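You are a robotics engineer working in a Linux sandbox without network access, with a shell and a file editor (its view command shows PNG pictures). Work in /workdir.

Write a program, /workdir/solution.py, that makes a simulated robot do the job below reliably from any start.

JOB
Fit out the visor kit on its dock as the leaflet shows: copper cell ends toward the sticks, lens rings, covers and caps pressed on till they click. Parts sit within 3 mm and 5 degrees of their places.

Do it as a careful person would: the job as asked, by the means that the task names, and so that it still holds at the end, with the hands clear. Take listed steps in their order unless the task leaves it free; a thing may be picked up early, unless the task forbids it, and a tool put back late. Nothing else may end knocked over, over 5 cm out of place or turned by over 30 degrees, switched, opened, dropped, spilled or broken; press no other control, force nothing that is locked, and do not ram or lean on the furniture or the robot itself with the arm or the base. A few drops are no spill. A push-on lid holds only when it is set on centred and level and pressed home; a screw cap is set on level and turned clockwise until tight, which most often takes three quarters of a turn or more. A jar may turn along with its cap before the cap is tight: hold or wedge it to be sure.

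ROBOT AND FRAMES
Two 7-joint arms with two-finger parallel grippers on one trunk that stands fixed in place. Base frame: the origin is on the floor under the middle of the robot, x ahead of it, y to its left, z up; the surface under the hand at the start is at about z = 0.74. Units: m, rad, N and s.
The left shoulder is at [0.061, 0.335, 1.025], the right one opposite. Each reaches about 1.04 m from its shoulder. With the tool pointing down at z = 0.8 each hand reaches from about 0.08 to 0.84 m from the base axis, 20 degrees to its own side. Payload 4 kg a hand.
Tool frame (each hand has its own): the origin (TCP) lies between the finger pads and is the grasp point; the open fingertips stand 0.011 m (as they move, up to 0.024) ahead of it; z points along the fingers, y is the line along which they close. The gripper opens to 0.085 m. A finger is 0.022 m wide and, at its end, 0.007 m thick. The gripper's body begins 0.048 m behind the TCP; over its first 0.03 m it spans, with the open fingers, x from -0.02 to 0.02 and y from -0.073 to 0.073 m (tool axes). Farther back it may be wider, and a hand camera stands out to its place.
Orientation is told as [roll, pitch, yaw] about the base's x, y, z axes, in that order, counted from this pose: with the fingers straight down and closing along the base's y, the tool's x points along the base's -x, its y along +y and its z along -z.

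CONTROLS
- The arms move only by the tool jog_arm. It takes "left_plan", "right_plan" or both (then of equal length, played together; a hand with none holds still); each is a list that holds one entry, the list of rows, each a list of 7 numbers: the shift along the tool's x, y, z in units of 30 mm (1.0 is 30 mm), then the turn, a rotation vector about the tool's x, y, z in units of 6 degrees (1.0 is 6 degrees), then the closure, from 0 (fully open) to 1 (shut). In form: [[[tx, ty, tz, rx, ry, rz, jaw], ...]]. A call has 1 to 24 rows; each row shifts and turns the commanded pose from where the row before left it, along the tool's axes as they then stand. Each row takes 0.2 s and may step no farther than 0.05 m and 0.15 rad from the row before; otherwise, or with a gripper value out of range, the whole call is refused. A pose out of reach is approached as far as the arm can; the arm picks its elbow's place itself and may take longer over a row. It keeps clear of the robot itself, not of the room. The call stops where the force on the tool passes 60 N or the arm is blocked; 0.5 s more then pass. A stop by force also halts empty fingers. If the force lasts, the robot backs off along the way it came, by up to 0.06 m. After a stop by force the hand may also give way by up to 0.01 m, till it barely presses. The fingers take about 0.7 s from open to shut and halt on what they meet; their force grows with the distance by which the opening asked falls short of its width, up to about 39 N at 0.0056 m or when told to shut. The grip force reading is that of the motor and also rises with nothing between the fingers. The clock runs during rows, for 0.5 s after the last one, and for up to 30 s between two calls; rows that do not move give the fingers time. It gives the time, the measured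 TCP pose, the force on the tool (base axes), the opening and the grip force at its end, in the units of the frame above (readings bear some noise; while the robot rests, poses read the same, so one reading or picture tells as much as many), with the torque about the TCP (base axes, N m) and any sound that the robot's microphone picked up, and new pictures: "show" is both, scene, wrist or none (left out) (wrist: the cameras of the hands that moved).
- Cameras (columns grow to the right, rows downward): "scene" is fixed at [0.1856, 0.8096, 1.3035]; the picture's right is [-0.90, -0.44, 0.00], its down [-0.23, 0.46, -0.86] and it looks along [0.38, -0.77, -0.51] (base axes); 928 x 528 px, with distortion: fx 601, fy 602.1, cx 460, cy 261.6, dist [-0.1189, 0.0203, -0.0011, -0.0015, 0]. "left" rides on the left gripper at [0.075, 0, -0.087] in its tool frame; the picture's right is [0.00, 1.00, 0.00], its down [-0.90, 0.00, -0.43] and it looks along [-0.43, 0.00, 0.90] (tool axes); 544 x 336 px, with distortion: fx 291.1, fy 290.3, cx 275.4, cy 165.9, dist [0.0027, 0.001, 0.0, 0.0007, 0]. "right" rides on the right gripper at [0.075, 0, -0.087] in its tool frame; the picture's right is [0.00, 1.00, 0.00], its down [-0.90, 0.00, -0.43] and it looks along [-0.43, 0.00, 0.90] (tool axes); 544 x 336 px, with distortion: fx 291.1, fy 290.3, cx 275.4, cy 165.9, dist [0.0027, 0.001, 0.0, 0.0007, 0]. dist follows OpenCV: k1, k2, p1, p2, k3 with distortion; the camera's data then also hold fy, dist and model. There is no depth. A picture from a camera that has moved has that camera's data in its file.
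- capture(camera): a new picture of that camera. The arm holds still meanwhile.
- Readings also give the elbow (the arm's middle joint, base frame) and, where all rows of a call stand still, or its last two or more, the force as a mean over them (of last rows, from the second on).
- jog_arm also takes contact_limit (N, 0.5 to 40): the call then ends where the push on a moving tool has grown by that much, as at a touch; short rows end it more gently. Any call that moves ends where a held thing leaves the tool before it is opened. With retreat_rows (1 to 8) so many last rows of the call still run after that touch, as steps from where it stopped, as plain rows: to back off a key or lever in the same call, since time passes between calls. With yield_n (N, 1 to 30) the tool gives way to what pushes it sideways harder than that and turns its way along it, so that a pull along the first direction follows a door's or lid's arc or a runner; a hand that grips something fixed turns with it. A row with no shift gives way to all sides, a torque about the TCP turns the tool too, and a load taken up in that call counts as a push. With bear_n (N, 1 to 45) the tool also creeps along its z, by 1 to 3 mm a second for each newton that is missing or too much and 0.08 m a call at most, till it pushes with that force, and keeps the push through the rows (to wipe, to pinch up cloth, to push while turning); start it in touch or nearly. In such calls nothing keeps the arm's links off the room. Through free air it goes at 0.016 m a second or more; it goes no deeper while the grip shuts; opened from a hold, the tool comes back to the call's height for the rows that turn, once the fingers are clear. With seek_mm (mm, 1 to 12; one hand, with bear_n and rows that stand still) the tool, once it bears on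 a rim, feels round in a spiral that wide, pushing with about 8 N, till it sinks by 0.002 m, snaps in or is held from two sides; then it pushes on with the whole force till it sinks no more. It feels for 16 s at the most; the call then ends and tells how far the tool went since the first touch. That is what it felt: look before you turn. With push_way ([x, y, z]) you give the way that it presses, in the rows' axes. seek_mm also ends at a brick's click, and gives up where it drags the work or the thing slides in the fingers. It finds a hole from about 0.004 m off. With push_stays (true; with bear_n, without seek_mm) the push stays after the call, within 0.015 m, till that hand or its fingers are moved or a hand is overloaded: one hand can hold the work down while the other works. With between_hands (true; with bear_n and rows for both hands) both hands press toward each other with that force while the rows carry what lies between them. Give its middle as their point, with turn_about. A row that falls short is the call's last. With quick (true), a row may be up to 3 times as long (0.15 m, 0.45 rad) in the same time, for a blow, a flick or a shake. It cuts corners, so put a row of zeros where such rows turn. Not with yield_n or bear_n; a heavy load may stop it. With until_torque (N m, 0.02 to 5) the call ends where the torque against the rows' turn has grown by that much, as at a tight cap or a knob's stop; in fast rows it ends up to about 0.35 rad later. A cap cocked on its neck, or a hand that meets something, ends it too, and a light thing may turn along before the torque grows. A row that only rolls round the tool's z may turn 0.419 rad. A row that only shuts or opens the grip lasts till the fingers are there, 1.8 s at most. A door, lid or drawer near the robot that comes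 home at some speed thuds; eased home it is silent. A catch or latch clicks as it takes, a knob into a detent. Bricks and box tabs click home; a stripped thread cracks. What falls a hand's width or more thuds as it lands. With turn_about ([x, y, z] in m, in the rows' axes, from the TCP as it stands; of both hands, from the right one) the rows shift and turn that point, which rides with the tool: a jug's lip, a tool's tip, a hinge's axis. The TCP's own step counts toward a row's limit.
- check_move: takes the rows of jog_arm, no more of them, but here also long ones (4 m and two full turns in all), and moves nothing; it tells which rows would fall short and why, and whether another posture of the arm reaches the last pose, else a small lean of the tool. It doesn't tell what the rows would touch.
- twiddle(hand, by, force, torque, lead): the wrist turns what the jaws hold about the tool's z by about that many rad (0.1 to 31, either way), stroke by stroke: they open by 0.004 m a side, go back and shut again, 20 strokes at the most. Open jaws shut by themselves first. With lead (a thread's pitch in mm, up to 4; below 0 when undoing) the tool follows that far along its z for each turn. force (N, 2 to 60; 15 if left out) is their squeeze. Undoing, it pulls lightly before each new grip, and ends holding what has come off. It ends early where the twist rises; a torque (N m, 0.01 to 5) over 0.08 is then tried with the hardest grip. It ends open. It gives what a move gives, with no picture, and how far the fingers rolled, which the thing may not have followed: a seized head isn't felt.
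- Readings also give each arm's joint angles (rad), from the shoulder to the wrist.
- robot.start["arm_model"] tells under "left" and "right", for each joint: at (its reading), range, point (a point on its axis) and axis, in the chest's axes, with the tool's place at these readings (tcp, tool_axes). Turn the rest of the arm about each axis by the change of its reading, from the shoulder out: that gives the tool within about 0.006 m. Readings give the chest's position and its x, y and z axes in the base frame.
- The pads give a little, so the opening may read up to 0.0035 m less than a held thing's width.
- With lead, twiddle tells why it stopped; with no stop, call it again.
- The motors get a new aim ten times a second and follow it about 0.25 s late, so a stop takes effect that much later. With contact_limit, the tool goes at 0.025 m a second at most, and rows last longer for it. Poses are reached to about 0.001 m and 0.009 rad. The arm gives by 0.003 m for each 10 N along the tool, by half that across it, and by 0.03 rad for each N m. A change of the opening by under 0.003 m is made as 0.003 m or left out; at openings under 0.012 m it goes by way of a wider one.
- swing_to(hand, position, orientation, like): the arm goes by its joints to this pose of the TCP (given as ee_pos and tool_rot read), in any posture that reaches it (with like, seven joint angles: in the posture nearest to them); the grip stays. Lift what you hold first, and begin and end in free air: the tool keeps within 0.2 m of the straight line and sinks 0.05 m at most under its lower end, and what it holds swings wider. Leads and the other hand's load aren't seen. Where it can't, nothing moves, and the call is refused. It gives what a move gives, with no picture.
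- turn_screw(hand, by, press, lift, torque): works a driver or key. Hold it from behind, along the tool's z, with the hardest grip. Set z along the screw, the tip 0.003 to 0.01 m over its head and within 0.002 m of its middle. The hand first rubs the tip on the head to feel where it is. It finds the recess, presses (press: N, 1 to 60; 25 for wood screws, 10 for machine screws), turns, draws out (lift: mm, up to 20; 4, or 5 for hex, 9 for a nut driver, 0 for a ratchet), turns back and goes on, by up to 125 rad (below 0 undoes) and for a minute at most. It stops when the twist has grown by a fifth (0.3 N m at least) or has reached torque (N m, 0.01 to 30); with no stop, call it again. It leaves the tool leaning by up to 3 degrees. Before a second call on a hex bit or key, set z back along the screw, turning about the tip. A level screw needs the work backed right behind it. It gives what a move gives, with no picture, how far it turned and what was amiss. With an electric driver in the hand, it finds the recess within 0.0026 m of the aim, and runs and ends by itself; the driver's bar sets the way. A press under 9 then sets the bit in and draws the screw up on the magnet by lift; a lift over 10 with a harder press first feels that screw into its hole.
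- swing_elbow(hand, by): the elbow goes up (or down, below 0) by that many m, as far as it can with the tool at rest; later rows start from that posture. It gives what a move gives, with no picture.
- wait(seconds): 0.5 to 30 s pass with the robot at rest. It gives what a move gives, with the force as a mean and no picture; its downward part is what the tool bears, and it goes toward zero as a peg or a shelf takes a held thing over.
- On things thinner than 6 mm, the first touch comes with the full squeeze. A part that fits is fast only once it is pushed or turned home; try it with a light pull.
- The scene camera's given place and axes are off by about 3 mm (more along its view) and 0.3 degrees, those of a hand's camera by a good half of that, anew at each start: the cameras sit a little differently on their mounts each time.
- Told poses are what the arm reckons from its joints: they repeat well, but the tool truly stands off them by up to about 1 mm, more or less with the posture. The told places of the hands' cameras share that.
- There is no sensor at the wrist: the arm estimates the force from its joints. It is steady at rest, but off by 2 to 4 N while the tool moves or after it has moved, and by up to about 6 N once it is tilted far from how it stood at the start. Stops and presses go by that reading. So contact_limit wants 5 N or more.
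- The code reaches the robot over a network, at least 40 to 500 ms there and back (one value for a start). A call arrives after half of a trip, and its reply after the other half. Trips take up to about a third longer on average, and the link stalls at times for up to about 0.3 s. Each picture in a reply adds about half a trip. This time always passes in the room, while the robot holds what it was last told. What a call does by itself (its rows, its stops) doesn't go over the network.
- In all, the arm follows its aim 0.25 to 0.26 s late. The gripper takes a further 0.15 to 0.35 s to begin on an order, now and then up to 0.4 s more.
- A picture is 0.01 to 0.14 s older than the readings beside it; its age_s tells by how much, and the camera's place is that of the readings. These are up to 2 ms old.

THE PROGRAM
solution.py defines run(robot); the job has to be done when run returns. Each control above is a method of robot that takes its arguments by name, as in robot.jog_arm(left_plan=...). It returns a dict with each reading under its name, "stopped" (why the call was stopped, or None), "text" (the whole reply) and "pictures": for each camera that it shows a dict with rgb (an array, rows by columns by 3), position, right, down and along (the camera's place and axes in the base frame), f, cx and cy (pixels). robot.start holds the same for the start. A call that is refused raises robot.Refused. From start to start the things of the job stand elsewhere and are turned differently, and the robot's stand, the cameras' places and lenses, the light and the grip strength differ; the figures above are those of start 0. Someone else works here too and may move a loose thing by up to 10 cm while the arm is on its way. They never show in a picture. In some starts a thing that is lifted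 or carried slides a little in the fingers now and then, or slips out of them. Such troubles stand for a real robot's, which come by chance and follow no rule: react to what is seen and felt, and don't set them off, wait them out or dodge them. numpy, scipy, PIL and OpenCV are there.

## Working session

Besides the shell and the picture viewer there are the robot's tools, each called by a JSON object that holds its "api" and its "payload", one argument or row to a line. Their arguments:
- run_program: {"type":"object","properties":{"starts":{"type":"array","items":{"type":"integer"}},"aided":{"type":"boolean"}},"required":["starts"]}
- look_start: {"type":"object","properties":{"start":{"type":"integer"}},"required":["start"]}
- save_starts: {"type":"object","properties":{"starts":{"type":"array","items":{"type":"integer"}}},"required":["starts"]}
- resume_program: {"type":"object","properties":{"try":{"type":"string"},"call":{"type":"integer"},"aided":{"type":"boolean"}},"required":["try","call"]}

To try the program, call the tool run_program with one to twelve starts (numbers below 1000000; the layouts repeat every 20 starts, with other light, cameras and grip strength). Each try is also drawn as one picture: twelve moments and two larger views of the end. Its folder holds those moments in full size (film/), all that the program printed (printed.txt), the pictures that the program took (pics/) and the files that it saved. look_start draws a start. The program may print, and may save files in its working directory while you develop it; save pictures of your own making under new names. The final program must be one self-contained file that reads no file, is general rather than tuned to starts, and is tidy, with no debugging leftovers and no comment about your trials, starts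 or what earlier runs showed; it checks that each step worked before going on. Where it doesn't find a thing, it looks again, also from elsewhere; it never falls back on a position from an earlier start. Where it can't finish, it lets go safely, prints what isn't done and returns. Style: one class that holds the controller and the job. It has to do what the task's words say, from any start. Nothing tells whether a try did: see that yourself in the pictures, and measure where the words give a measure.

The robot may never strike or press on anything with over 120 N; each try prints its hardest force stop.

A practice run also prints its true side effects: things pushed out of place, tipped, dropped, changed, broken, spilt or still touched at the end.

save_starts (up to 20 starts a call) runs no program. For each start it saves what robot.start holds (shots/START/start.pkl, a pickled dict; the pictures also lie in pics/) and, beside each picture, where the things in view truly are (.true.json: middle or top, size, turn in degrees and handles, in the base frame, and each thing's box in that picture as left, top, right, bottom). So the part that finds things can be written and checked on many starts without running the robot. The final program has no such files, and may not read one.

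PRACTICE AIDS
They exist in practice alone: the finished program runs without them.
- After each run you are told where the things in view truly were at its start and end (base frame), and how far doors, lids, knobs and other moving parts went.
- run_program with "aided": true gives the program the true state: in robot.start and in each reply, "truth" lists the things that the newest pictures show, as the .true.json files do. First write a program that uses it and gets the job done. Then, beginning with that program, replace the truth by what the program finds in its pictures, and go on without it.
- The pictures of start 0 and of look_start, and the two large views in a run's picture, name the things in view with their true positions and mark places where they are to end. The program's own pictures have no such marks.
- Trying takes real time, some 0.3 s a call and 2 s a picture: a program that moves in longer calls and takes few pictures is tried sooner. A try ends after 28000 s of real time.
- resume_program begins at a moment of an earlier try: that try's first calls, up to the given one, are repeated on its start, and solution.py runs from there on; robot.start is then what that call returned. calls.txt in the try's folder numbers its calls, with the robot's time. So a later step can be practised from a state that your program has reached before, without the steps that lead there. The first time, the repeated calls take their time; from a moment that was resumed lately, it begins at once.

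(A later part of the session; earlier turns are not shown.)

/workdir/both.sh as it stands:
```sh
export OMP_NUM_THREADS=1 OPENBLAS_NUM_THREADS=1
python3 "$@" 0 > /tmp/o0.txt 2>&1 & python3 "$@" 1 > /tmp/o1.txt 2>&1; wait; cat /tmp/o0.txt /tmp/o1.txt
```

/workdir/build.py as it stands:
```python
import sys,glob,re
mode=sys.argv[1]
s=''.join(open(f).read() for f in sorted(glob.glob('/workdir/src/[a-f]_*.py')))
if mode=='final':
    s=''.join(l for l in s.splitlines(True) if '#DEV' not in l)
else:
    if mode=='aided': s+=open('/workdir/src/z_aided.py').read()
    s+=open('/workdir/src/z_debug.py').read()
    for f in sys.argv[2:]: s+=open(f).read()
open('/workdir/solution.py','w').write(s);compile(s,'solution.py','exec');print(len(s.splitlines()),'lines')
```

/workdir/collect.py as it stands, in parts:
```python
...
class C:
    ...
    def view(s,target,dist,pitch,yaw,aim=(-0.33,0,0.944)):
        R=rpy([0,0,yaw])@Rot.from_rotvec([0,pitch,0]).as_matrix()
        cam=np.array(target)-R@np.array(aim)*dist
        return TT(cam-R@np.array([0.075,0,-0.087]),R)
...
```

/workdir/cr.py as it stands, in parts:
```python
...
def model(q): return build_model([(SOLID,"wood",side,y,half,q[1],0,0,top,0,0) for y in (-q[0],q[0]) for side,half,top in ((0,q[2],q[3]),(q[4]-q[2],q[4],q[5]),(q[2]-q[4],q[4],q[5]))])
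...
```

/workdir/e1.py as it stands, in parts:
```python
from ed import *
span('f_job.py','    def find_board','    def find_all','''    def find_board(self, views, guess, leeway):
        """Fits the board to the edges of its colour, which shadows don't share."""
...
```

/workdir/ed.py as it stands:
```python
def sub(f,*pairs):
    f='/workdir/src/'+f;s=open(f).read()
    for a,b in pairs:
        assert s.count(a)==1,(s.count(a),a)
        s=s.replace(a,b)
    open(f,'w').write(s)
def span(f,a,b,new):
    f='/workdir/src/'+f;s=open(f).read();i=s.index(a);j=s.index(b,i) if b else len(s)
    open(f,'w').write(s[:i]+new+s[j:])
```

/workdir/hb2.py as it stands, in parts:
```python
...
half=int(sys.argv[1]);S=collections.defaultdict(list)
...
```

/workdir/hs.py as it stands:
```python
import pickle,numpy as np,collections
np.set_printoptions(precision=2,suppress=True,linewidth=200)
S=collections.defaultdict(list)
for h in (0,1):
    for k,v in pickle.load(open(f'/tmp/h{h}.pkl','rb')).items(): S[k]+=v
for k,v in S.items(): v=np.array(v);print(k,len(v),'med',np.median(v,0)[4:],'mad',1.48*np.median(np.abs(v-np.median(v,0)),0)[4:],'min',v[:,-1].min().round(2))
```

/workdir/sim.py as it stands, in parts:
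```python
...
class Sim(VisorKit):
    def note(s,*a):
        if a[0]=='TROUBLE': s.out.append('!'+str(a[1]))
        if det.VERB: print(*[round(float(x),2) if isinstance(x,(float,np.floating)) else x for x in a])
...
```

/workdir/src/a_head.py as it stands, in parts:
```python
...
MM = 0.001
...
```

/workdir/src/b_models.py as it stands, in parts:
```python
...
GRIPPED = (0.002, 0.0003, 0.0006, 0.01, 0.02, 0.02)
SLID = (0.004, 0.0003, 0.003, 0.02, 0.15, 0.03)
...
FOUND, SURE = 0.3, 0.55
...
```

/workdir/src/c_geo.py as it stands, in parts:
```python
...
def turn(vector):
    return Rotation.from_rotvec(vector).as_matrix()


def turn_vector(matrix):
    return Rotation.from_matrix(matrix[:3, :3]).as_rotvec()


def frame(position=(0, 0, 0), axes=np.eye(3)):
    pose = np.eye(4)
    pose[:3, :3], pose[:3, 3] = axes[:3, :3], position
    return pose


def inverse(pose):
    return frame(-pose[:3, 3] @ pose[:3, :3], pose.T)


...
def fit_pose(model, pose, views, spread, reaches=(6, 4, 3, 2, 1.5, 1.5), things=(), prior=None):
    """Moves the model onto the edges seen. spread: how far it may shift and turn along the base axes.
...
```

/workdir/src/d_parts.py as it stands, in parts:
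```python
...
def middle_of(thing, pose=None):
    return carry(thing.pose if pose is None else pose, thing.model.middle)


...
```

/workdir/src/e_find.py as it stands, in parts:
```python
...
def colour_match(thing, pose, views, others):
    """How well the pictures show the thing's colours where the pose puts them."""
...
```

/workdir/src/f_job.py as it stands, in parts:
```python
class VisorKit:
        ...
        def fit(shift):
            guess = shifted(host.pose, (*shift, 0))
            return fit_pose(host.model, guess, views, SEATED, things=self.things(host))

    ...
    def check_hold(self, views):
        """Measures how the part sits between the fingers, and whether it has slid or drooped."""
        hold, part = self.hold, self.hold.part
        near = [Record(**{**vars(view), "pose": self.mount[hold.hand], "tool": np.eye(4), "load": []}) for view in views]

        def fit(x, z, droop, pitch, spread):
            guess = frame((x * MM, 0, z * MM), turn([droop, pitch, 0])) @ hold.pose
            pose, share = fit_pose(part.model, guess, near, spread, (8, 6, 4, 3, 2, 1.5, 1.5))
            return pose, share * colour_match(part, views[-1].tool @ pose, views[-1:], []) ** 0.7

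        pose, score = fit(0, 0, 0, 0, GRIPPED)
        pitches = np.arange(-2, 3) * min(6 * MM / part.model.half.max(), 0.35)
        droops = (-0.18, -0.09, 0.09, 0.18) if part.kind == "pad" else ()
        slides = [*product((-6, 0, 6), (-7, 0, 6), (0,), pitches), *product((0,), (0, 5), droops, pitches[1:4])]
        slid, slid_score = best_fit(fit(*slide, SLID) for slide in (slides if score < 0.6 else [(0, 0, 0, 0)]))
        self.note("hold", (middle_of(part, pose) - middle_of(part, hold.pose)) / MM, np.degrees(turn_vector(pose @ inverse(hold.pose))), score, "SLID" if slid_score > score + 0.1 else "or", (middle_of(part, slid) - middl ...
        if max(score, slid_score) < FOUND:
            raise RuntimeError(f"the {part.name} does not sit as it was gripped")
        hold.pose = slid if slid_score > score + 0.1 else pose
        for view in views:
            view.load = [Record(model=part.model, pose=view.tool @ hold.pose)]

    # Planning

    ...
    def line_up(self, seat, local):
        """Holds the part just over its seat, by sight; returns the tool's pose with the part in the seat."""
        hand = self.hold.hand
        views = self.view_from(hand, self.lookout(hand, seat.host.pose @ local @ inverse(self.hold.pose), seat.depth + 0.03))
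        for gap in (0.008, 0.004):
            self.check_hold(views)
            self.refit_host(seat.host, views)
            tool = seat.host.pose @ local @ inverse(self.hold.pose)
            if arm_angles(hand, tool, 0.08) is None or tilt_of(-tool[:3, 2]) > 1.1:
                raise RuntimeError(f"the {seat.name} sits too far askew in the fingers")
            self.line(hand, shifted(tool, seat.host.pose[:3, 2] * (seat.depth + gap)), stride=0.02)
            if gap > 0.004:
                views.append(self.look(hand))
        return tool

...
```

```bash
cd /workdir && python3 - <<'E'
from ed import *
span('f_job.py','        def fit(x, z, droop, pitch, spread):','        for view in views:\n            view.load','''        def fit(x, z, droop, pitch, spread):
            guess = frame((x * MM, 0, z * MM), turn([droop, pitch, 0])) @ hold.pose
            return fit_pose(part.model, guess, near, spread, (8, 6, 4, 3, 2, 1.5, 1.5))

        fits = [fit(0, 0, 0, 0, GRIPPED)]
        pitches = np.arange(-2, 3) * min(6 * MM / part.model.half.max(), 0.35)
        droops = (-0.18, -0.09, 0.09, 0.18) if part.kind == "pad" else ()
        slides = [*product((-6, 0, 6), (-7, 0, 6), (0,), pitches), *product((0,), (0, 5), droops, pitches[1:4])]
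        fits += [fit(*slide, SLID) for slide in (slides if fits[0][1] < 0.7 else [(0, 0, 0, 0)])]
        colours = np.array([colour_match(part, views[-1].tool @ pose, views[-1:], []) + 0.01 for pose, _ in fits])
        scores = [share for _, share in fits] * (colours / colours.max()) ** 0.7
        scores[0] += 0.1
        pose = fits[scores.argmax()][0]
        self.note("hold", (middle_of(part, pose) - middle_of(part, hold.pose)) / MM, np.degrees(turn_vector(pose @ inverse(hold.pose))), scores[0] - 0.1, "SLID" if scores.argmax() else "or", 0, 0, scores[1:].max())  #DEV
        if scores.max() < FOUND:
            raise RuntimeError(f"the {part.name} does not sit as it was gripped")
        hold.pose = pose
''')
sub('f_job.py',('''seat.host.pose[:3, 2] * (seat.depth + gap)), stride=0.02)''','''seat.host.pose[:3, 2] * (seat.depth + gap)), stride=0.005, contact_limit=8)'''))
E
time bash both.sh hb2.py; python3 hs.py; cat sim.py
```

```text
1213 207 pad [ 1.  0. -0.  0.] -> [-2.  0.  1.  2.] 0.46 or 0.49 0.45 SLID 0.56
1217 240 pad [-0.  0.  7. -1.] -> [-0.  0.  2.  2.] 0.46 SLID 0.61 0.57 or 0.63
122 457 cover [ 2.  0.  0. -8.] -> [ 2.  0. -2.  1.] 0.44 SLID 0.64 0.63 SLID 0.74
129 525 cover [ 1.  1. -2. -4.] -> [ 0.  1. -2. -4.] 0.69 or 0.70 0.70 or 0.70
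1723 880 cap [ -3.   1.   2. -43.] -> [ -0.   1.  -1. -14.] 0.40 SLID 0.61 0.62 or 0.66
1725 534 cap [ -0.  -0. -11.  -6.] -> [ 1. -0. -2. -2.] 0.29 SLID 0.70 0.75 or 0.69
1728 641 cap [ 1.  0.  0. -0.] -> [ 1.  0. -1. -0.] 0.58 SLID 0.75 0.79 or 0.73
1732 364 cell [-3. -1. -0.  0.] -> [-2. -1.  1.  0.] 0.93 or 0.95 0.93 or 0.96
1732 1041 cap [ 0. -1. -0. -0.] -> [ 1. -1. -2. -0.] 0.44 SLID 0.59 0.70 or 0.73
1212 417 cell [-2. -1. -0.  0.] -> [-2. -1.  1.  0.] 0.82 or 0.89 0.80 or 0.89
1213 73 visor [ 0.  1.  1. -0.] -> [-0.  1. -1. -0.] 0.54 SLID 0.64 0.66 or 0.66
1213 251 wand [ 0. -0. -1. -1.] -> [ 2. -1. -3.  0.] 0.61 SLID 0.76 0.76 or 0.76
1214 438 cover [ 1.  0. -2. -5.] -> [ 1.  0. -1. -3.] 0.74 or 0.78 0.78 or 0.79
1217 610 cap [-0. -1.  0. -0.] -> [ 2. -1. -3. -0.] 0.64 SLID 0.80 0.81 or 0.70
129 248 pad [ 1.  1.  7. -8.] -> [ 1. -1. -3. -4.] 0.36 SLID 0.60 0.59 or 0.59
1732 429 cell [ 1.  0. -5.  0.] -> [-1.  0.  1.  0.] 0.62 SLID 0.82 0.86 or 0.86
1738 223 pad [ 1.  1.  6. -0.] -> [-2.  1.  1.  3.] 0.42 SLID 0.59 0.55 SLID 0.65
1738 639 cap [-1.  0. -1. -1.] -> [ 0.  0. -2. -0.] 0.48 SLID 0.58 0.79 or 0.75
visor 16 med [-0.36  0.07 -0.98  0.09  0.7 ] mad [0.93 0.81 0.27 0.35 0.07] min 0.53
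ring 32 med [-0.31  0.05  0.65  0.08  0.8 ] mad [0.62 0.6  0.42 0.34 0.04] min 0.7
wand 32 med [-0.44 -0.21 -0.1   0.46  0.79] mad [0.75 0.49 0.65 0.48 0.06] min 0.65
cell 31 med [-0.3   0.02  0.36  0.    0.86] mad [1.04 0.89 0.49 0.   0.07] min 0.38
cover 32 med [-0.09 -0.02 -0.66  0.05  0.71] mad [1.03 0.56 0.48 0.84 0.09] min 0.46
cap 30 med [ 0.33 -0.09 -0.52 -0.22  0.75] mad [1.09 0.61 0.66 0.28 0.08] min 0.42
pack 16 med [-0.08  0.05  0.43 -0.11  0.88] mad [0.71 0.58 0.28 0.37 0.04] min 0.83
pad 16 med [-0.24  0.12  0.31  0.13  0.7 ] mad [0.63 0.76 0.61 0.53 0.07] min 0.45
"""kinematic dry run of the job on cached surveys:  sim.py HALF|names [SEED=n moves parts at random]"""
from det import *
import det
C={**pickle.load(open('cache0.pkl','rb')),**pickle.load(open('cache1.pkl','rb'))}
SEED=int(os.environ.get('SEED',0))
class Sim(VisorKit):
    def note(s,*a):
        if a[0]=='TROUBLE': s.out.append('!'+str(a[1]))
        if det.VERB: print(*[round(float(x),2) if isinstance(x,(float,np.floating)) else x for x in a])
    def report(s,*a): pass
    def follow(s,hand,poses,**o):
        for p in poses:
            if arm_angles(hand,p,0.15) is None: s.out.append('?reach');break
        s.tool[hand]=poses[-1] if 'contact_limit' not in o or len(poses)<2 else poses[-2]
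        if o.get('bear_n')==6: s.tool[hand]=shifted(s.tool[hand],-UP*.003)
        if o.get('bear_n',0)>30 and s.cur!='cell': s.clicked=True
        s.state[hand+'_opening']=max(s.jaws[hand],s.width);return ''
    def look(s,hand): return None
    def relocate(s,part,views): return True
    def check_hold(s,v): pass
    def refit_host(s,h,v): pass
    def survey(s): pass
    def elbow_room(s,h): return 1
    def score_in_place(s,t,v): return 1
    def inspect(s,part):
        hand=min(HANDS,key=lambda n:np.linalg.norm(s.tool[n][:3,3]-middle_of(part)));s.open_wide(hand)
        s.view_from(hand,s.lookout(hand,s.tool[hand],0.015)[::-1]);return part.pose,True
    def pick_up(s,part,p):
        s.width=p.width;s.cur=part.kind
        if p.cost>3 or not p.seat: s.out.append('%s%s %s %.1f %d/%d'%(part.name,'' if p.seat else '*',p.hand[0],p.cost,np.degrees(tilt_of(-(part.pose@p.grip)[:3,2])),np.degrees(tilt_of(-(p.goal@p.grip)[:3,2]))))
        super().pick_up(part,p)
def kit(nm):
    k=Sim(NS(start=dict(ST),Refused=KeyError));k.out=[];k.width=0;things,T=C[nm];free=[k.board,k.dock,*k.parts]
    for h in HANDS: k.tool[h]=k.rest_pose(h)
    for n,p in things: [t for t in free if t.name==n and t.pose is None][0].pose=p
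    k.furnish()
    for th in k.parts:
        t=min([t for t in T if NAME[t['name']]==th.name],key=lambda t:np.linalg.norm(t['centre']-middle_of(th)))
        if th.kind=='cap':
            R=turn([np.pi*(t['tilt']>150),0,0])
            if abs(t['tilt']-90)<30:
                e=carry(inverse(k.board.pose),np.array(t['centre']))[:2];R=k.board.pose[:3,:3]@(turn([0,np.pi/2,0]) if abs(e[0])>.37 else turn([np.pi/2*(1-2*(SEED%2)),0,0]))
            th.pose=k.resting_poses(th,frame(t['centre'],R)@frame(-th.model.middle))[0]
    rng=np.random.default_rng(SEED*100+int(nm.split('start')[1]))
    for th in k.parts if SEED>1 else ():
        for _ in range(30 if th.model.half.max()<.07 else 0):
            p=shifted(spun(th,th.pose,UP*rng.uniform(-.6,.6)),np.r_[rng.uniform(-.07,.07,2),0]);p=k.resting_poses(th,p)[0]
            if middle_of(th,p)[0]<.84 and middle_of(th,p)[2]<middle_of(th)[2]+.012 and distance_to(k.things(th)[1:]+k.room[1:],carry(p,th.model.edges[:,:3])).min()>.01 and k.is_vacant(middle_of(th,p),.02): th.pose=p;break
    return k
if __name__=='__main__':
  import io,contextlib
  for i,nm in enumerate(sorted(C)):
    if (sys.argv[1] in('0','1') and i%2==int(sys.argv[1])) or nm in sys.argv[1:]:
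        k=kit(nm);t0=time.time();VisorKit.work.__globals__['ATTEMPTS']=9
        with contextlib.redirect_stdout(sys.stdout if det.VERB else io.StringIO()): k.work()
        try: k.withdraw()
        except RuntimeError as e: k.out.append(str(e))
        o=[x for j,x in enumerate(k.out) if j==0 or x!=k.out[j-1]]
        print(nm[1:3]+nm[9:].rjust(3),round(time.time()-t0),'; '.join(o)[:330],[s.name for s in k.seats if not s.done] or '',flush=True)
real	1m17.935s
user	2m19.963s
sys	0m1.216s
```

```bash
cd /workdir && time bash both.sh sim.py
```

```text
07 16 2 !the fingers met something at the visor ['visor', 'blue ring', 'red ring', 'pad', 'wand', 'wand', 'cell', 'cell', 'cover', 'cover', 'cap', 'cap', 'pack']
08  0 2 !the fingers met something at the visor ['visor', 'blue ring', 'red ring', 'pad', 'wand', 'wand', 'cell', 'cell', 'cover', 'cover', 'cap', 'cap', 'pack']
08 10 1 !the fingers met something at the visor ['visor', 'blue ring', 'red ring', 'pad', 'wand', 'wand', 'cell', 'cell', 'cover', 'cover', 'cap', 'cap', 'pack']
08 15 2 !the fingers met something at the visor ['visor', 'blue ring', 'red ring', 'pad', 'wand', 'wand', 'cell', 'cell', 'cover', 'cover', 'cap', 'cap', 'pack']
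08 19 2 !the fingers met something at the visor ['visor', 'blue ring', 'red ring', 'pad', 'wand', 'wand', 'cell', 'cell', 'cover', 'cover', 'cap', 'cap', 'pack']
08  3 2 !the fingers met something at the visor ['visor', 'blue ring', 'red ring', 'pad', 'wand', 'wand', 'cell', 'cell', 'cover', 'cover', 'cap', 'cap', 'pack']
08  6 2 !the fingers met something at the visor ['visor', 'blue ring', 'red ring', 'pad', 'wand', 'wand', 'cell', 'cell', 'cover', 'cover', 'cap', 'cap', 'pack']
12 12 2 !the fingers met something at the visor ['visor', 'blue ring', 'red ring', 'pad', 'wand', 'wand', 'cell', 'cell', 'cover', 'cover', 'cap', 'cap', 'pack']
12 14 2 !the fingers met something at the visor ['visor', 'blue ring', 'red ring', 'pad', 'wand', 'wand', 'cell', 'cell', 'cover', 'cover', 'cap', 'cap', 'pack']
12 17 1 !the fingers met something at the visor ['visor', 'blue ring', 'red ring', 'pad', 'wand', 'wand', 'cell', 'cell', 'cover', 'cover', 'cap', 'cap', 'pack']
12  7 1 !the fingers met something at the visor ['visor', 'blue ring', 'red ring', 'pad', 'wand', 'wand', 'cell', 'cell', 'cover', 'cover', 'cap', 'cap', 'pack']
07  5 1 !the fingers met something at the visor ['visor', 'blue ring', 'red ring', 'pad', 'wand', 'wand', 'cell', 'cell', 'cover', 'cover', 'cap', 'cap', 'pack']
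08  1 2 !the fingers met something at the visor; visor l 3.2 39/39; !the fingers met something at the visor ['visor', 'blue ring', 'red ring', 'pad', 'wand', 'wand', 'cell', 'cell', 'cover', 'cover', 'cap', 'cap', 'pack']
08 12 2 !the fingers met something at the visor ['visor', 'blue ring', 'red ring', 'pad', 'wand', 'wand', 'cell', 'cell', 'cover', 'cover', 'cap', 'cap', 'pack']
08 18 1 !the fingers met something at the visor ['visor', 'blue ring', 'red ring', 'pad', 'wand', 'wand', 'cell', 'cell', 'cover', 'cover', 'cap', 'cap', 'pack']
08  2 1 !the fingers met something at the visor ['visor', 'blue ring', 'red ring', 'pad', 'wand', 'wand', 'cell', 'cell', 'cover', 'cover', 'cap', 'cap', 'pack']
08  4 2 !the fingers met something at the visor; visor l 3.2 40/39; !the fingers met something at the visor ['visor', 'blue ring', 'red ring', 'pad', 'wand', 'wand', 'cell', 'cell', 'cover', 'cover', 'cap', 'cap', 'pack']
08  8 2 !the fingers met something at the visor ['visor', 'blue ring', 'red ring', 'pad', 'wand', 'wand', 'cell', 'cell', 'cover', 'cover', 'cap', 'cap', 'pack']
12 13 2 !the fingers met something at the visor; visor l 3.2 40/39; !the fingers met something at the visor ['visor', 'blue ring', 'red ring', 'pad', 'wand', 'wand', 'cell', 'cell', 'cover', 'cover', 'cap', 'cap', 'pack']
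12 15 3 !the fingers met something at the visor ['visor', 'blue ring', 'red ring', 'pad', 'wand', 'wand', 'cell', 'cell', 'cover', 'cover', 'cap', 'cap', 'pack']
12  2 1 !the fingers met something at the visor ['visor', 'blue ring', 'red ring', 'pad', 'wand', 'wand', 'cell', 'cell', 'cover', 'cover', 'cap', 'cap', 'pack']
12  9 2 !the fingers met something at the visor ['visor', 'blue ring', 'red ring', 'pad', 'wand', 'wand', 'cell', 'cell', 'cover', 'cover', 'cap', 'cap', 'pack']
real	0m22.227s
user	0m39.868s
sys	0m0.548s
```

```bash
cd /workdir && sed -i "s/if 'contact_limit' not in o or len(poses)<2 else poses\[-2\]/if 'contact_limit' not in o or len(poses)<2 or np.linalg.norm(poses[-1]-poses[-2])>.0035 else poses[-2]/" sim.py && time bash both.sh sim.py
```

```text
07 16 40 cap* r 3.3 34/28; cap* r 3.9 49/12 
08  0 10  
08 10 18 cap* r 4.9 28/34 
08 15 9  
08 19 7  
08  3 8  
08  6 7  
12 12 9 cover* l 1.8 4/19 
12 14 11 cell* r 2.0 10/10 
12 17 9 cell* l 2.0 22/40 
12  7 10  
07  5 40 cap* r 4.0 10/10; cap* r 3.4 56/6; pack* r 1.0 8/0; pack* r 2.7 33/56 
08  1 8  
08 12 10 cover* l 1.8 4/19 
08 18 22 cell* r 0.1 0/0; cap* r 5.0 19/41 
08  2 7  
08  4 6  
08  8 15 pack* r 0.8 9/9; pack* r 2.7 33/55 
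12 13 8  
12 15 9  
12  2 8  
12  9 9  
real	2m23.676s
user	4m38.649s
sys	0m0.430s
```

```bash
cd /workdir && python3 build.py debug && rm -rf src_v20 && cp -r src src_v20
```

```text
1635 lines
```

{"api": "run_program", "payload": {
  "starts": [52,54,50,48,58,43,57,47],
  "aided": true
}}

```text
start 52: the program ran to its end; ended at 859 s after 491 calls; force stops 0; side effects: none; picture: runs/020_start52/film.png
truly, at the start (base frame, m): charging dock middle [0.487, -0.055, 0.759], turned 175.0 degrees; trial visor middle [0.687, 0.128, 0.777], turned -11.0 degrees; face pad middle [0.732, -0.088, 0.762], turned -90.0 degrees; power pack middle [0.785, -0.268, 0.773], turned -55.0 degrees; control wand middle [0.511, 0.153, 0.764], turned -137.0 degrees; battery cell middle [0.614, 0.37, 0.756], turned 83.0 degrees; control wand middle [0.565, -0.2, 0.764], turned -86.0 degrees; battery cell middle [0.62, -0.303, 0.761], turned 90.0 degrees; blue lens ring middle [0.688, -0.253, 0.756], turned -178.0 degrees; cell cover middle [0.482, 0.332, 0.752], turned 0.0 degrees; stick cap middle [0.717, 0.253, 0.756], turned 81.0 degrees; red lens ring middle [0.796, 0.314, 0.754], turned 100.0 degrees; cell cover middle [0.498, -0.349, 0.753], turned -4.0 degrees; stick cap middle [0.752, -0.343, 0.756], turned 117.0 degrees; visor kit board middle [0.64, 0.022, 0.75], turned -90.0 degrees
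truly, at the end (base frame, m): charging dock middle [0.487, -0.055, 0.759], turned 175.0 degrees; trial visor middle [0.483, -0.077, 0.789], turned 175.0 degrees; face pad middle [0.482, -0.077, 0.82], turned 175.0 degrees; power pack middle [0.491, -0.003, 0.785], turned -5.0 degrees; control wand middle [0.357, -0.044, 0.771], turned 175.0 degrees; control wand middle [0.615, -0.067, 0.782], turned 175.0 degrees; blue lens ring middle [0.514, -0.082, 0.818], turned 112.0 degrees; cell cover middle [0.358, -0.016, 0.781], turned 175.0 degrees; stick cap middle [0.611, -0.109, 0.796], turned -29.0 degrees; red lens ring middle [0.45, -0.076, 0.815], turned -28.0 degrees; cell cover middle [0.617, -0.039, 0.793], turned 175.0 degrees; stick cap middle [0.352, -0.085, 0.785], turned 75.0 degrees
The kit is fitted out.
real 1070 cpu 79 wall -0.583 elbow -0.4201

start 54: the program ran to its end; ended at 807 s after 499 calls; force stops 0; side effects: none; picture: runs/020_start54/film.png
truly, at the start (base frame, m): charging dock middle [0.502, 0.069, 0.76], turned -128.0 degrees; trial visor middle [0.732, 0.127, 0.777], turned -90.0 degrees; face pad middle [0.732, -0.088, 0.762], turned -90.0 degrees; power pack middle [0.693, -0.3, 0.773], turned -145.0 degrees; control wand middle [0.581, 0.309, 0.764], turned -106.0 degrees; battery cell middle [0.588, 0.38, 0.756], turned 100.0 degrees; control wand middle [0.565, -0.2, 0.764], turned -86.0 degrees; battery cell middle [0.786, -0.296, 0.756], turned -178.0 degrees; blue lens ring middle [0.685, -0.228, 0.756], turned -90.0 degrees; cell cover middle [0.675, 0.398, 0.753], turned 107.0 degrees; stick cap middle [0.499, 0.388, 0.756], turned -103.0 degrees; red lens ring middle [0.763, 0.294, 0.756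], turned -83.0 degrees; cell cover middle [0.548, -0.337, 0.755], turned -115.0 degrees; stick cap middle [0.539, -0.252, 0.756], turned 130.0 degrees; visor kit board middle [0.64, 0.022, 0.75], turned -90.0 degrees
truly, at the end (base frame, m): charging dock middle [0.503, 0.069, 0.76], turned -127.0 degrees; trial visor middle [0.518, 0.056, 0.791], turned -127.0 degrees; face pad middle [0.517, 0.055, 0.821], turned -127.0 degrees; power pack middle [0.46, 0.101, 0.784], turned 53.0 degrees; control wand middle [0.58, 0.172, 0.78], turned -127.0 degrees; control wand middle [0.424, -0.034, 0.774], turned -127.0 degrees; blue lens ring middle [0.538, 0.08, 0.819], turned -142.0 degrees; cell cover middle [0.558, 0.189, 0.79], turned 52.0 degrees; stick cap middle [0.456, -0.059, 0.79], turned -141.0 degrees; red lens ring middle [0.499, 0.029, 0.817], turned 121.0 degrees; cell cover middle [0.401, -0.017, 0.783], turned -127.0 degrees; stick cap middle [0.613, 0.147, 0.797], turned -134.0 degrees
The kit is fitted out.
real 1079 cpu 108 wall -0.583 elbow -0.3939

start 50: the program ran to its end; ended at 1030 s after 602 calls; force stops 0; side effects: none; picture: runs/020_start50/film.png
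truly, at the start (base frame, m): charging dock middle [0.572, 0.022, 0.761], turned -90.0 degrees; trial visor middle [0.72, 0.118, 0.777], turned -88.0 degrees; face pad middle [0.732, -0.088, 0.762], turned -90.0 degrees; power pack middle [0.715, -0.288, 0.773], turned -20.0 degrees; control wand middle [0.565, 0.244, 0.764], turned -94.0 degrees; battery cell middle [0.558, 0.425, 0.747], turned -34.0 degrees; control wand middle [0.565, -0.2, 0.764], turned -86.0 degrees; battery cell middle [0.708, -0.226, 0.756], turned 56.0 degrees; blue lens ring middle [0.539, -0.334, 0.756], turned -2.0 degrees; cell cover middle [0.508, 0.396, 0.751], turned 121.0 degrees; stick cap middle [0.765, 0.259, 0.756], turned 175.0 degrees; red lens ring middle [0.754, 0.32, 0.756], turned 42.0 degrees; cell cover middle [0.629, -0.358, 0.752], turned 80.0 degrees; stick cap middle [0.801, -0.298, 0.749], turned -94.0 degrees; visor kit board middle [0.64, 0.022, 0.75], turned -90.0 degrees
truly, at the end (base frame, m): charging dock middle [0.574, 0.022, 0.761], turned -90.0 degrees; trial visor middle [0.595, 0.022, 0.791], turned -90.0 degrees; face pad middle [0.595, 0.022, 0.822], turned -90.0 degrees; power pack middle [0.52, 0.022, 0.787], turned 90.0 degrees; control wand middle [0.574, 0.152, 0.778], turned -90.0 degrees; control wand middle [0.573, -0.109, 0.778], turned -90.0 degrees; blue lens ring middle [0.597, 0.054, 0.819], turned -66.0 degrees; cell cover middle [0.546, 0.152, 0.789], turned 90.0 degrees; stick cap middle [0.616, 0.152, 0.793], turned -5.0 degrees; red lens ring middle [0.597, -0.01, 0.819], turned -112.0 degrees; cell cover middle [0.545, -0.108, 0.789], turned -91.0 degrees
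Trying again: the pad does not sit right.
The kit is fitted out.
real 1351 cpu 164 wall -0.583 elbow -0.4341

start 48: the program ran to its end; ended at 1695 s after 864 calls; force stops 0; side effects: none; picture: runs/020_start48/film.png
truly, at the start (base frame, m): charging dock middle [0.561, -0.017, 0.761], turned -89.0 degrees; trial visor middle [0.72, 0.09, 0.777], turned -89.0 degrees; face pad middle [0.722, -0.125, 0.762], turned -89.0 degrees; power pack middle [0.789, -0.426, 0.75], turned -153.0 degrees; control wand middle [0.509, 0.201, 0.764], turned -88.0 degrees; battery cell middle [0.514, 0.336, 0.756], turned -116.0 degrees; control wand middle [0.6, -0.242, 0.764], turned -90.0 degrees; battery cell middle [0.636, -0.296, 0.756], turned -82.0 degrees; blue lens ring middle [0.709, -0.317, 0.756], turned -11.0 degrees; cell cover middle [0.729, 0.344, 0.755], turned -144.0 degrees; stick cap middle [0.623, 0.227, 0.756], turned 104.0 degrees; red lens ring middle [0.727, 0.246, 0.756], turned -64.0 degrees; cell cover middle [0.542, -0.292, 0.755], turned -88.0 degrees; stick cap middle [0.608, -0.34, 0.756], turned 6.0 degrees; visor kit board middle [0.629, -0.016, 0.75], turned -89.0 degrees
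truly, at the end (base frame, m): charging dock middle [0.561, -0.017, 0.761], turned -89.0 degrees; trial visor middle [0.583, -0.016, 0.791], turned -90.0 degrees; face pad middle [0.583, -0.016, 0.822], turned -90.0 degrees; power pack middle [0.789, -0.426, 0.75], turned -153.0 degrees; control wand middle [0.521, -0.116, 0.788], turned -104.0 degrees; battery cell middle [0.514, 0.336, 0.756], turned -118.0 degrees; control wand middle [0.559, 0.113, 0.778], turned -89.0 degrees; blue lens ring middle [0.585, 0.016, 0.819], turned -17.0 degrees; cell cover middle [0.729, 0.344, 0.755], turned -144.0 degrees; stick cap middle [0.623, 0.227, 0.756], turned 104.0 degrees; red lens ring middle [0.585, -0.048, 0.819], turned -171.0 degrees; cell cover middle [0.542, -0.292, 0.755], turned -88.0 degrees; stick cap middle [0.609, -0.34, 0.756], turned 6.0 degrees
Trying again: the wand is not where it was.
Trying again: the wand is not where it was.
Trying again: the wand is not where it was.
Trying again: the wand is not where it was.
Trying again: the wand is not where it was.
Trying again: the wand is not where it was.
Trying again: the wand is not where it was.
Trying again: the wand is not where it was.
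Trying again: the wand is not where it was.
Trying again: the wand is not where it was.
Trying again: the wand is not where it was.
Trying again: the wand is not where it was.
Trying again: the wand is not where it was.
Trying again: the wand is not where it was.
Trying again: the wand is not where it was.
Trying again: the wand is not where it was.
Not done: cell, cell, cover, cover, cap, cap, pack.
real 1974 cpu 518 wall -0.621 elbow -0.3931

start 58: the program ran to its end; ended at 1467 s after 910 calls; force stops 0; side effects: none; picture: runs/020_start58/film.png
truly, at the start (base frame, m): charging dock middle [0.572, 0.122, 0.761], turned -90.0 degrees; trial visor middle [0.732, 0.227, 0.777], turned -90.0 degrees; face pad middle [0.732, 0.012, 0.762], turned -90.0 degrees; power pack middle [0.612, -0.247, 0.773], turned 21.0 degrees; control wand middle [0.539, 0.373, 0.764], turned -118.0 degrees; battery cell middle [0.648, 0.48, 0.756], turned 57.0 degrees; control wand middle [0.565, -0.1, 0.764], turned -86.0 degrees; battery cell middle [0.682, -0.178, 0.756], turned 34.0 degrees; blue lens ring middle [0.782, -0.16, 0.756], turned 143.0 degrees; cell cover middle [0.552, 0.501, 0.753], turned -119.0 degrees; stick cap middle [0.735, 0.349, 0.756], turned -119.0 degrees; red lens ring middle [0.775, 0.437, 0.756], turned 104.0 degrees; cell cover middle [0.482, -0.218, 0.752], turned 7.0 degrees; stick cap middle [0.75, -0.26, 0.749], turned -180.0 degrees; visor kit board middle [0.64, 0.122, 0.75], turned -90.0 degrees
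truly, at the end (base frame, m): charging dock middle [0.573, 0.122, 0.761], turned -90.0 degrees; trial visor middle [0.596, 0.121, 0.791], turned -90.0 degrees; face pad middle [0.596, 0.121, 0.822], turned -90.0 degrees; power pack middle [0.521, 0.122, 0.787], turned 90.0 degrees; control wand middle [0.574, 0.251, 0.778], turned -90.0 degrees; control wand middle [0.573, -0.007, 0.778], turned -90.0 degrees; blue lens ring middle [0.598, 0.153, 0.819], turned -135.0 degrees; cell cover middle [0.546, 0.251, 0.789], turned -90.0 degrees; stick cap middle [0.616, 0.251, 0.793], turned -72.0 degrees; red lens ring middle [0.598, 0.089, 0.819], turned 152.0 degrees; cell cover middle [0.545, -0.007, 0.789], turned -90.0 degrees; visor kit board middle [0.641, 0.122, 0.75], turned -90.0 degrees
Trying again: the wand is not where it was.
Trying again: the cell does not go into its place.
Trying again: the wand is not where it was.
Trying again: the cover slipped out of the fingers.
Trying again: the cap does not sit as it was gripped.
Trying again: the pack slipped out of the fingers.
The kit is fitted out.
real 1842 cpu 280 wall -0.483 elbow -0.391

start 43: the program ran to its end; ended at 1698 s after 882 calls; force stops 0; side effects: none; picture: runs/020_start43/film.png
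truly, at the start (base frame, m): charging dock middle [0.572, -0.028, 0.761], turned -90.0 degrees; trial visor middle [0.732, 0.077, 0.777], turned -90.0 degrees; face pad middle [0.743, -0.148, 0.762], turned 100.0 degrees; power pack middle [0.612, -0.32, 0.773], turned -16.0 degrees; control wand middle [0.565, 0.194, 0.764], turned -94.0 degrees; battery cell middle [0.759, 0.257, 0.756], turned -74.0 degrees; control wand middle [0.495, -0.318, 0.764], turned 93.0 degrees; battery cell middle [0.643, -0.395, 0.756], turned 136.0 degrees; blue lens ring middle [0.747, -0.385, 0.756], turned 74.0 degrees; cell cover middle [0.508, 0.262, 0.755], turned 102.0 degrees; stick cap middle [0.608, 0.351, 0.747], turned -158.0 degrees; red lens ring middle [0.769, 0.344, 0.755], turned 55.0 degrees; cell cover middle [0.496, -0.406, 0.751], turned -86.0 degrees; stick cap middle [0.703, -0.272, 0.756], turned -70.0 degrees; visor kit board middle [0.64, -0.028, 0.75], turned -90.0 degrees
truly, at the end (base frame, m): charging dock middle [0.573, -0.028, 0.761], turned -90.0 degrees; trial visor middle [0.595, -0.027, 0.791], turned -90.0 degrees; face pad middle [0.595, -0.027, 0.822], turned -90.0 degrees; power pack middle [0.612, -0.32, 0.773], turned -16.0 degrees; control wand middle [0.572, -0.158, 0.778], turned -90.0 degrees; battery cell middle [0.546, 0.1, 0.796], turned -90.0 degrees; control wand middle [0.574, 0.101, 0.778], turned -90.0 degrees; battery cell middle [0.547, 0.101, 0.782], turned -91.0 degrees; blue lens ring middle [0.597, 0.005, 0.819], turned 16.0 degrees; cell cover middle [0.509, 0.262, 0.755], turned 102.0 degrees; stick cap middle [0.608, 0.351, 0.747], turned -158.0 degrees; red lens ring middle [0.597, -0.059, 0.819], turned 69.0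 degrees; cell cover middle [0.496, -0.407, 0.751], turned -88.0 degrees; stick cap middle [0.703, -0.272, 0.756], turned -70.0 degrees
Trying again: the cell does not go into its place.
Trying again: the cell does not sit right.
Trying again: no grip on the cell.
Trying again: the cell does not go into its place.
Trying again: the cell does not go into its place.
Trying again: the cell does not go into its place.
Trying again: no grip on the cell.
Trying again: no grip on the cell.
Trying again: no grip on the cell.
Trying again: the cell does not go into its place.
Trying again: the cell does not go into its place.
Trying again: the cell does not go into its place.
Trying again: no grip on the cell.
Trying again: no grip on the cell.
Trying again: no grip on the cell.
Trying again: the cell does not go into its place.
Not done: cell, cell, cover, cover, cap, cap, pack.
real 2279 cpu 600 wall -0.632 elbow -0.3951

start 57: the program ran to its end; ended at 1688 s after 876 calls; force stops 0; side effects: none; picture: runs/020_start57/film.png
truly, at the start (base frame, m): charging dock middle [0.569, 0.093, 0.761], turned -91.0 degrees; trial visor middle [0.73, 0.197, 0.777], turned -91.0 degrees; face pad middle [0.728, -0.018, 0.762], turned -91.0 degrees; power pack middle [0.71, -0.218, 0.773], turned -21.0 degrees; control wand middle [0.564, 0.315, 0.764], turned -95.0 degrees; battery cell middle [0.798, 0.379, 0.754], turned 87.0 degrees; control wand middle [0.62, -0.156, 0.764], turned -163.0 degrees; battery cell middle [0.607, -0.277, 0.756], turned 157.0 degrees; blue lens ring middle [0.766, -0.283, 0.754], turned 92.0 degrees; cell cover middle [0.556, 0.433, 0.755], turned 171.0 degrees; stick cap middle [0.786, 0.333, 0.756], turned -90.0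 degrees; red lens ring middle [0.705, 0.36, 0.756], turned 15.0 degrees; cell cover middle [0.533, -0.141, 0.755], turned 133.0 degrees; stick cap middle [0.699, -0.155, 0.756], turned 95.0 degrees; visor kit board middle [0.637, 0.092, 0.75], turned -91.0 degrees
truly, at the end (base frame, m): charging dock middle [0.57, 0.093, 0.761], turned -90.0 degrees; trial visor middle [0.591, 0.093, 0.791], turned -91.0 degrees; face pad middle [0.591, 0.094, 0.822], turned -91.0 degrees; power pack middle [0.733, -0.219, 0.773], turned -25.0 degrees; control wand middle [0.571, 0.223, 0.778], turned -90.0 degrees; battery cell middle [0.424, 0.0, 0.747], turned -31.0 degrees; control wand middle [0.683, -0.25, 0.769], turned -177.0 degrees; battery cell middle [0.781, -0.387, 0.747], turned -32.0 degrees; blue lens ring middle [0.594, 0.125, 0.819], turned 101.0 degrees; cell cover middle [0.556, 0.433, 0.755], turned 171.0 degrees; stick cap middle [0.787, 0.333, 0.756], turned -90.0 degrees; red lens ring middle [0.593, 0.061, 0.819], turned 60.0 degrees; cell cover middle [0.533, -0.141, 0.755], turned 133.0 degrees; visor kit board middle [0.637, 0.092, 0.75], turned -91.0 degrees
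Trying again: the fingers met something at the pad.
Trying again: the wand is not where it was.
Trying again: the wand is not where it was.
Trying again: the wand is not where it was.
Trying again: the wand is not where it was.
Trying again: no grip on the wand.
Trying again: no grip on the wand.
Trying again: no grip on the wand.
Trying again: no grip on the wand.
Trying again: no grip on the wand.
Trying again: no grip on the wand.
Trying again: no grip on the wand.
Trying again: no grip on the wand.
Trying again: no grip on the wand.
Trying again: no grip on the wand.
Trying again: no grip on the wand.
Trying again: no grip on the wand.
Trying again: no grip on the wand.
Trying again: no grip on the wand.
Trying again: no grip on the wand.
Not done: wand, cell, cell, cover, cover, cap, cap, pack.
real 2050 cpu 614 wall -0.512 elbow -0.4031

start 47: the program ran to its end; ended at 834 s after 513 calls; force stops 0; side effects: none; picture: runs/020_start47/film.png
truly, at the start (base frame, m): charging dock middle [0.5, -0.004, 0.759], turned 9.0 degrees; trial visor middle [0.738, 0.177, 0.777], turned -91.0 degrees; face pad middle [0.735, -0.038, 0.762], turned -91.0 degrees; power pack middle [0.602, -0.223, 0.773], turned -8.0 degrees; control wand middle [0.573, 0.296, 0.764], turned -95.0 degrees; battery cell middle [0.693, 0.37, 0.756], turned 62.0 degrees; control wand middle [0.566, -0.148, 0.764], turned -87.0 degrees; battery cell middle [0.606, -0.281, 0.756], turned -113.0 degrees; blue lens ring middle [0.705, -0.178, 0.756], turned 53.0 degrees; cell cover middle [0.53, 0.36, 0.755], turned -92.0 degrees; stick cap middle [0.677, 0.302, 0.756], turned 109.0 degrees; red lens ring middle [0.501, 0.449, 0.752], turned -145.0 degrees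; cell cover middle [0.501, -0.266, 0.755], turned 59.0 degrees; stick cap middle [0.776, -0.287, 0.756], turned -61.0 degrees; visor kit board middle [0.645, 0.073, 0.75], turned -91.0 degrees
truly, at the end (base frame, m): charging dock middle [0.502, -0.004, 0.759], turned 9.0 degrees; trial visor middle [0.498, 0.017, 0.79], turned 9.0 degrees; face pad middle [0.497, 0.017, 0.82], turned 9.0 degrees; control wand middle [0.63, 0.017, 0.779], turned 9.0 degrees; control wand middle [0.375, -0.025, 0.775], turned 9.0 degrees; blue lens ring middle [0.465, 0.014, 0.816], turned 92.0 degrees; cell cover middle [0.379, -0.053, 0.785], turned -171.0 degrees; stick cap middle [0.368, 0.016, 0.789], turned -28.0 degrees; red lens ring middle [0.529, 0.024, 0.817], turned -96.0 degrees; cell cover middle [0.635, -0.011, 0.789], turned 9.0 degrees; stick cap middle [0.624, 0.058, 0.793], turned 24.0 degrees
Trying again: the cover slipped out of the fingers.
The kit is fitted out.
real 1106 cpu 119 wall -0.533 elbow -0.3699
```

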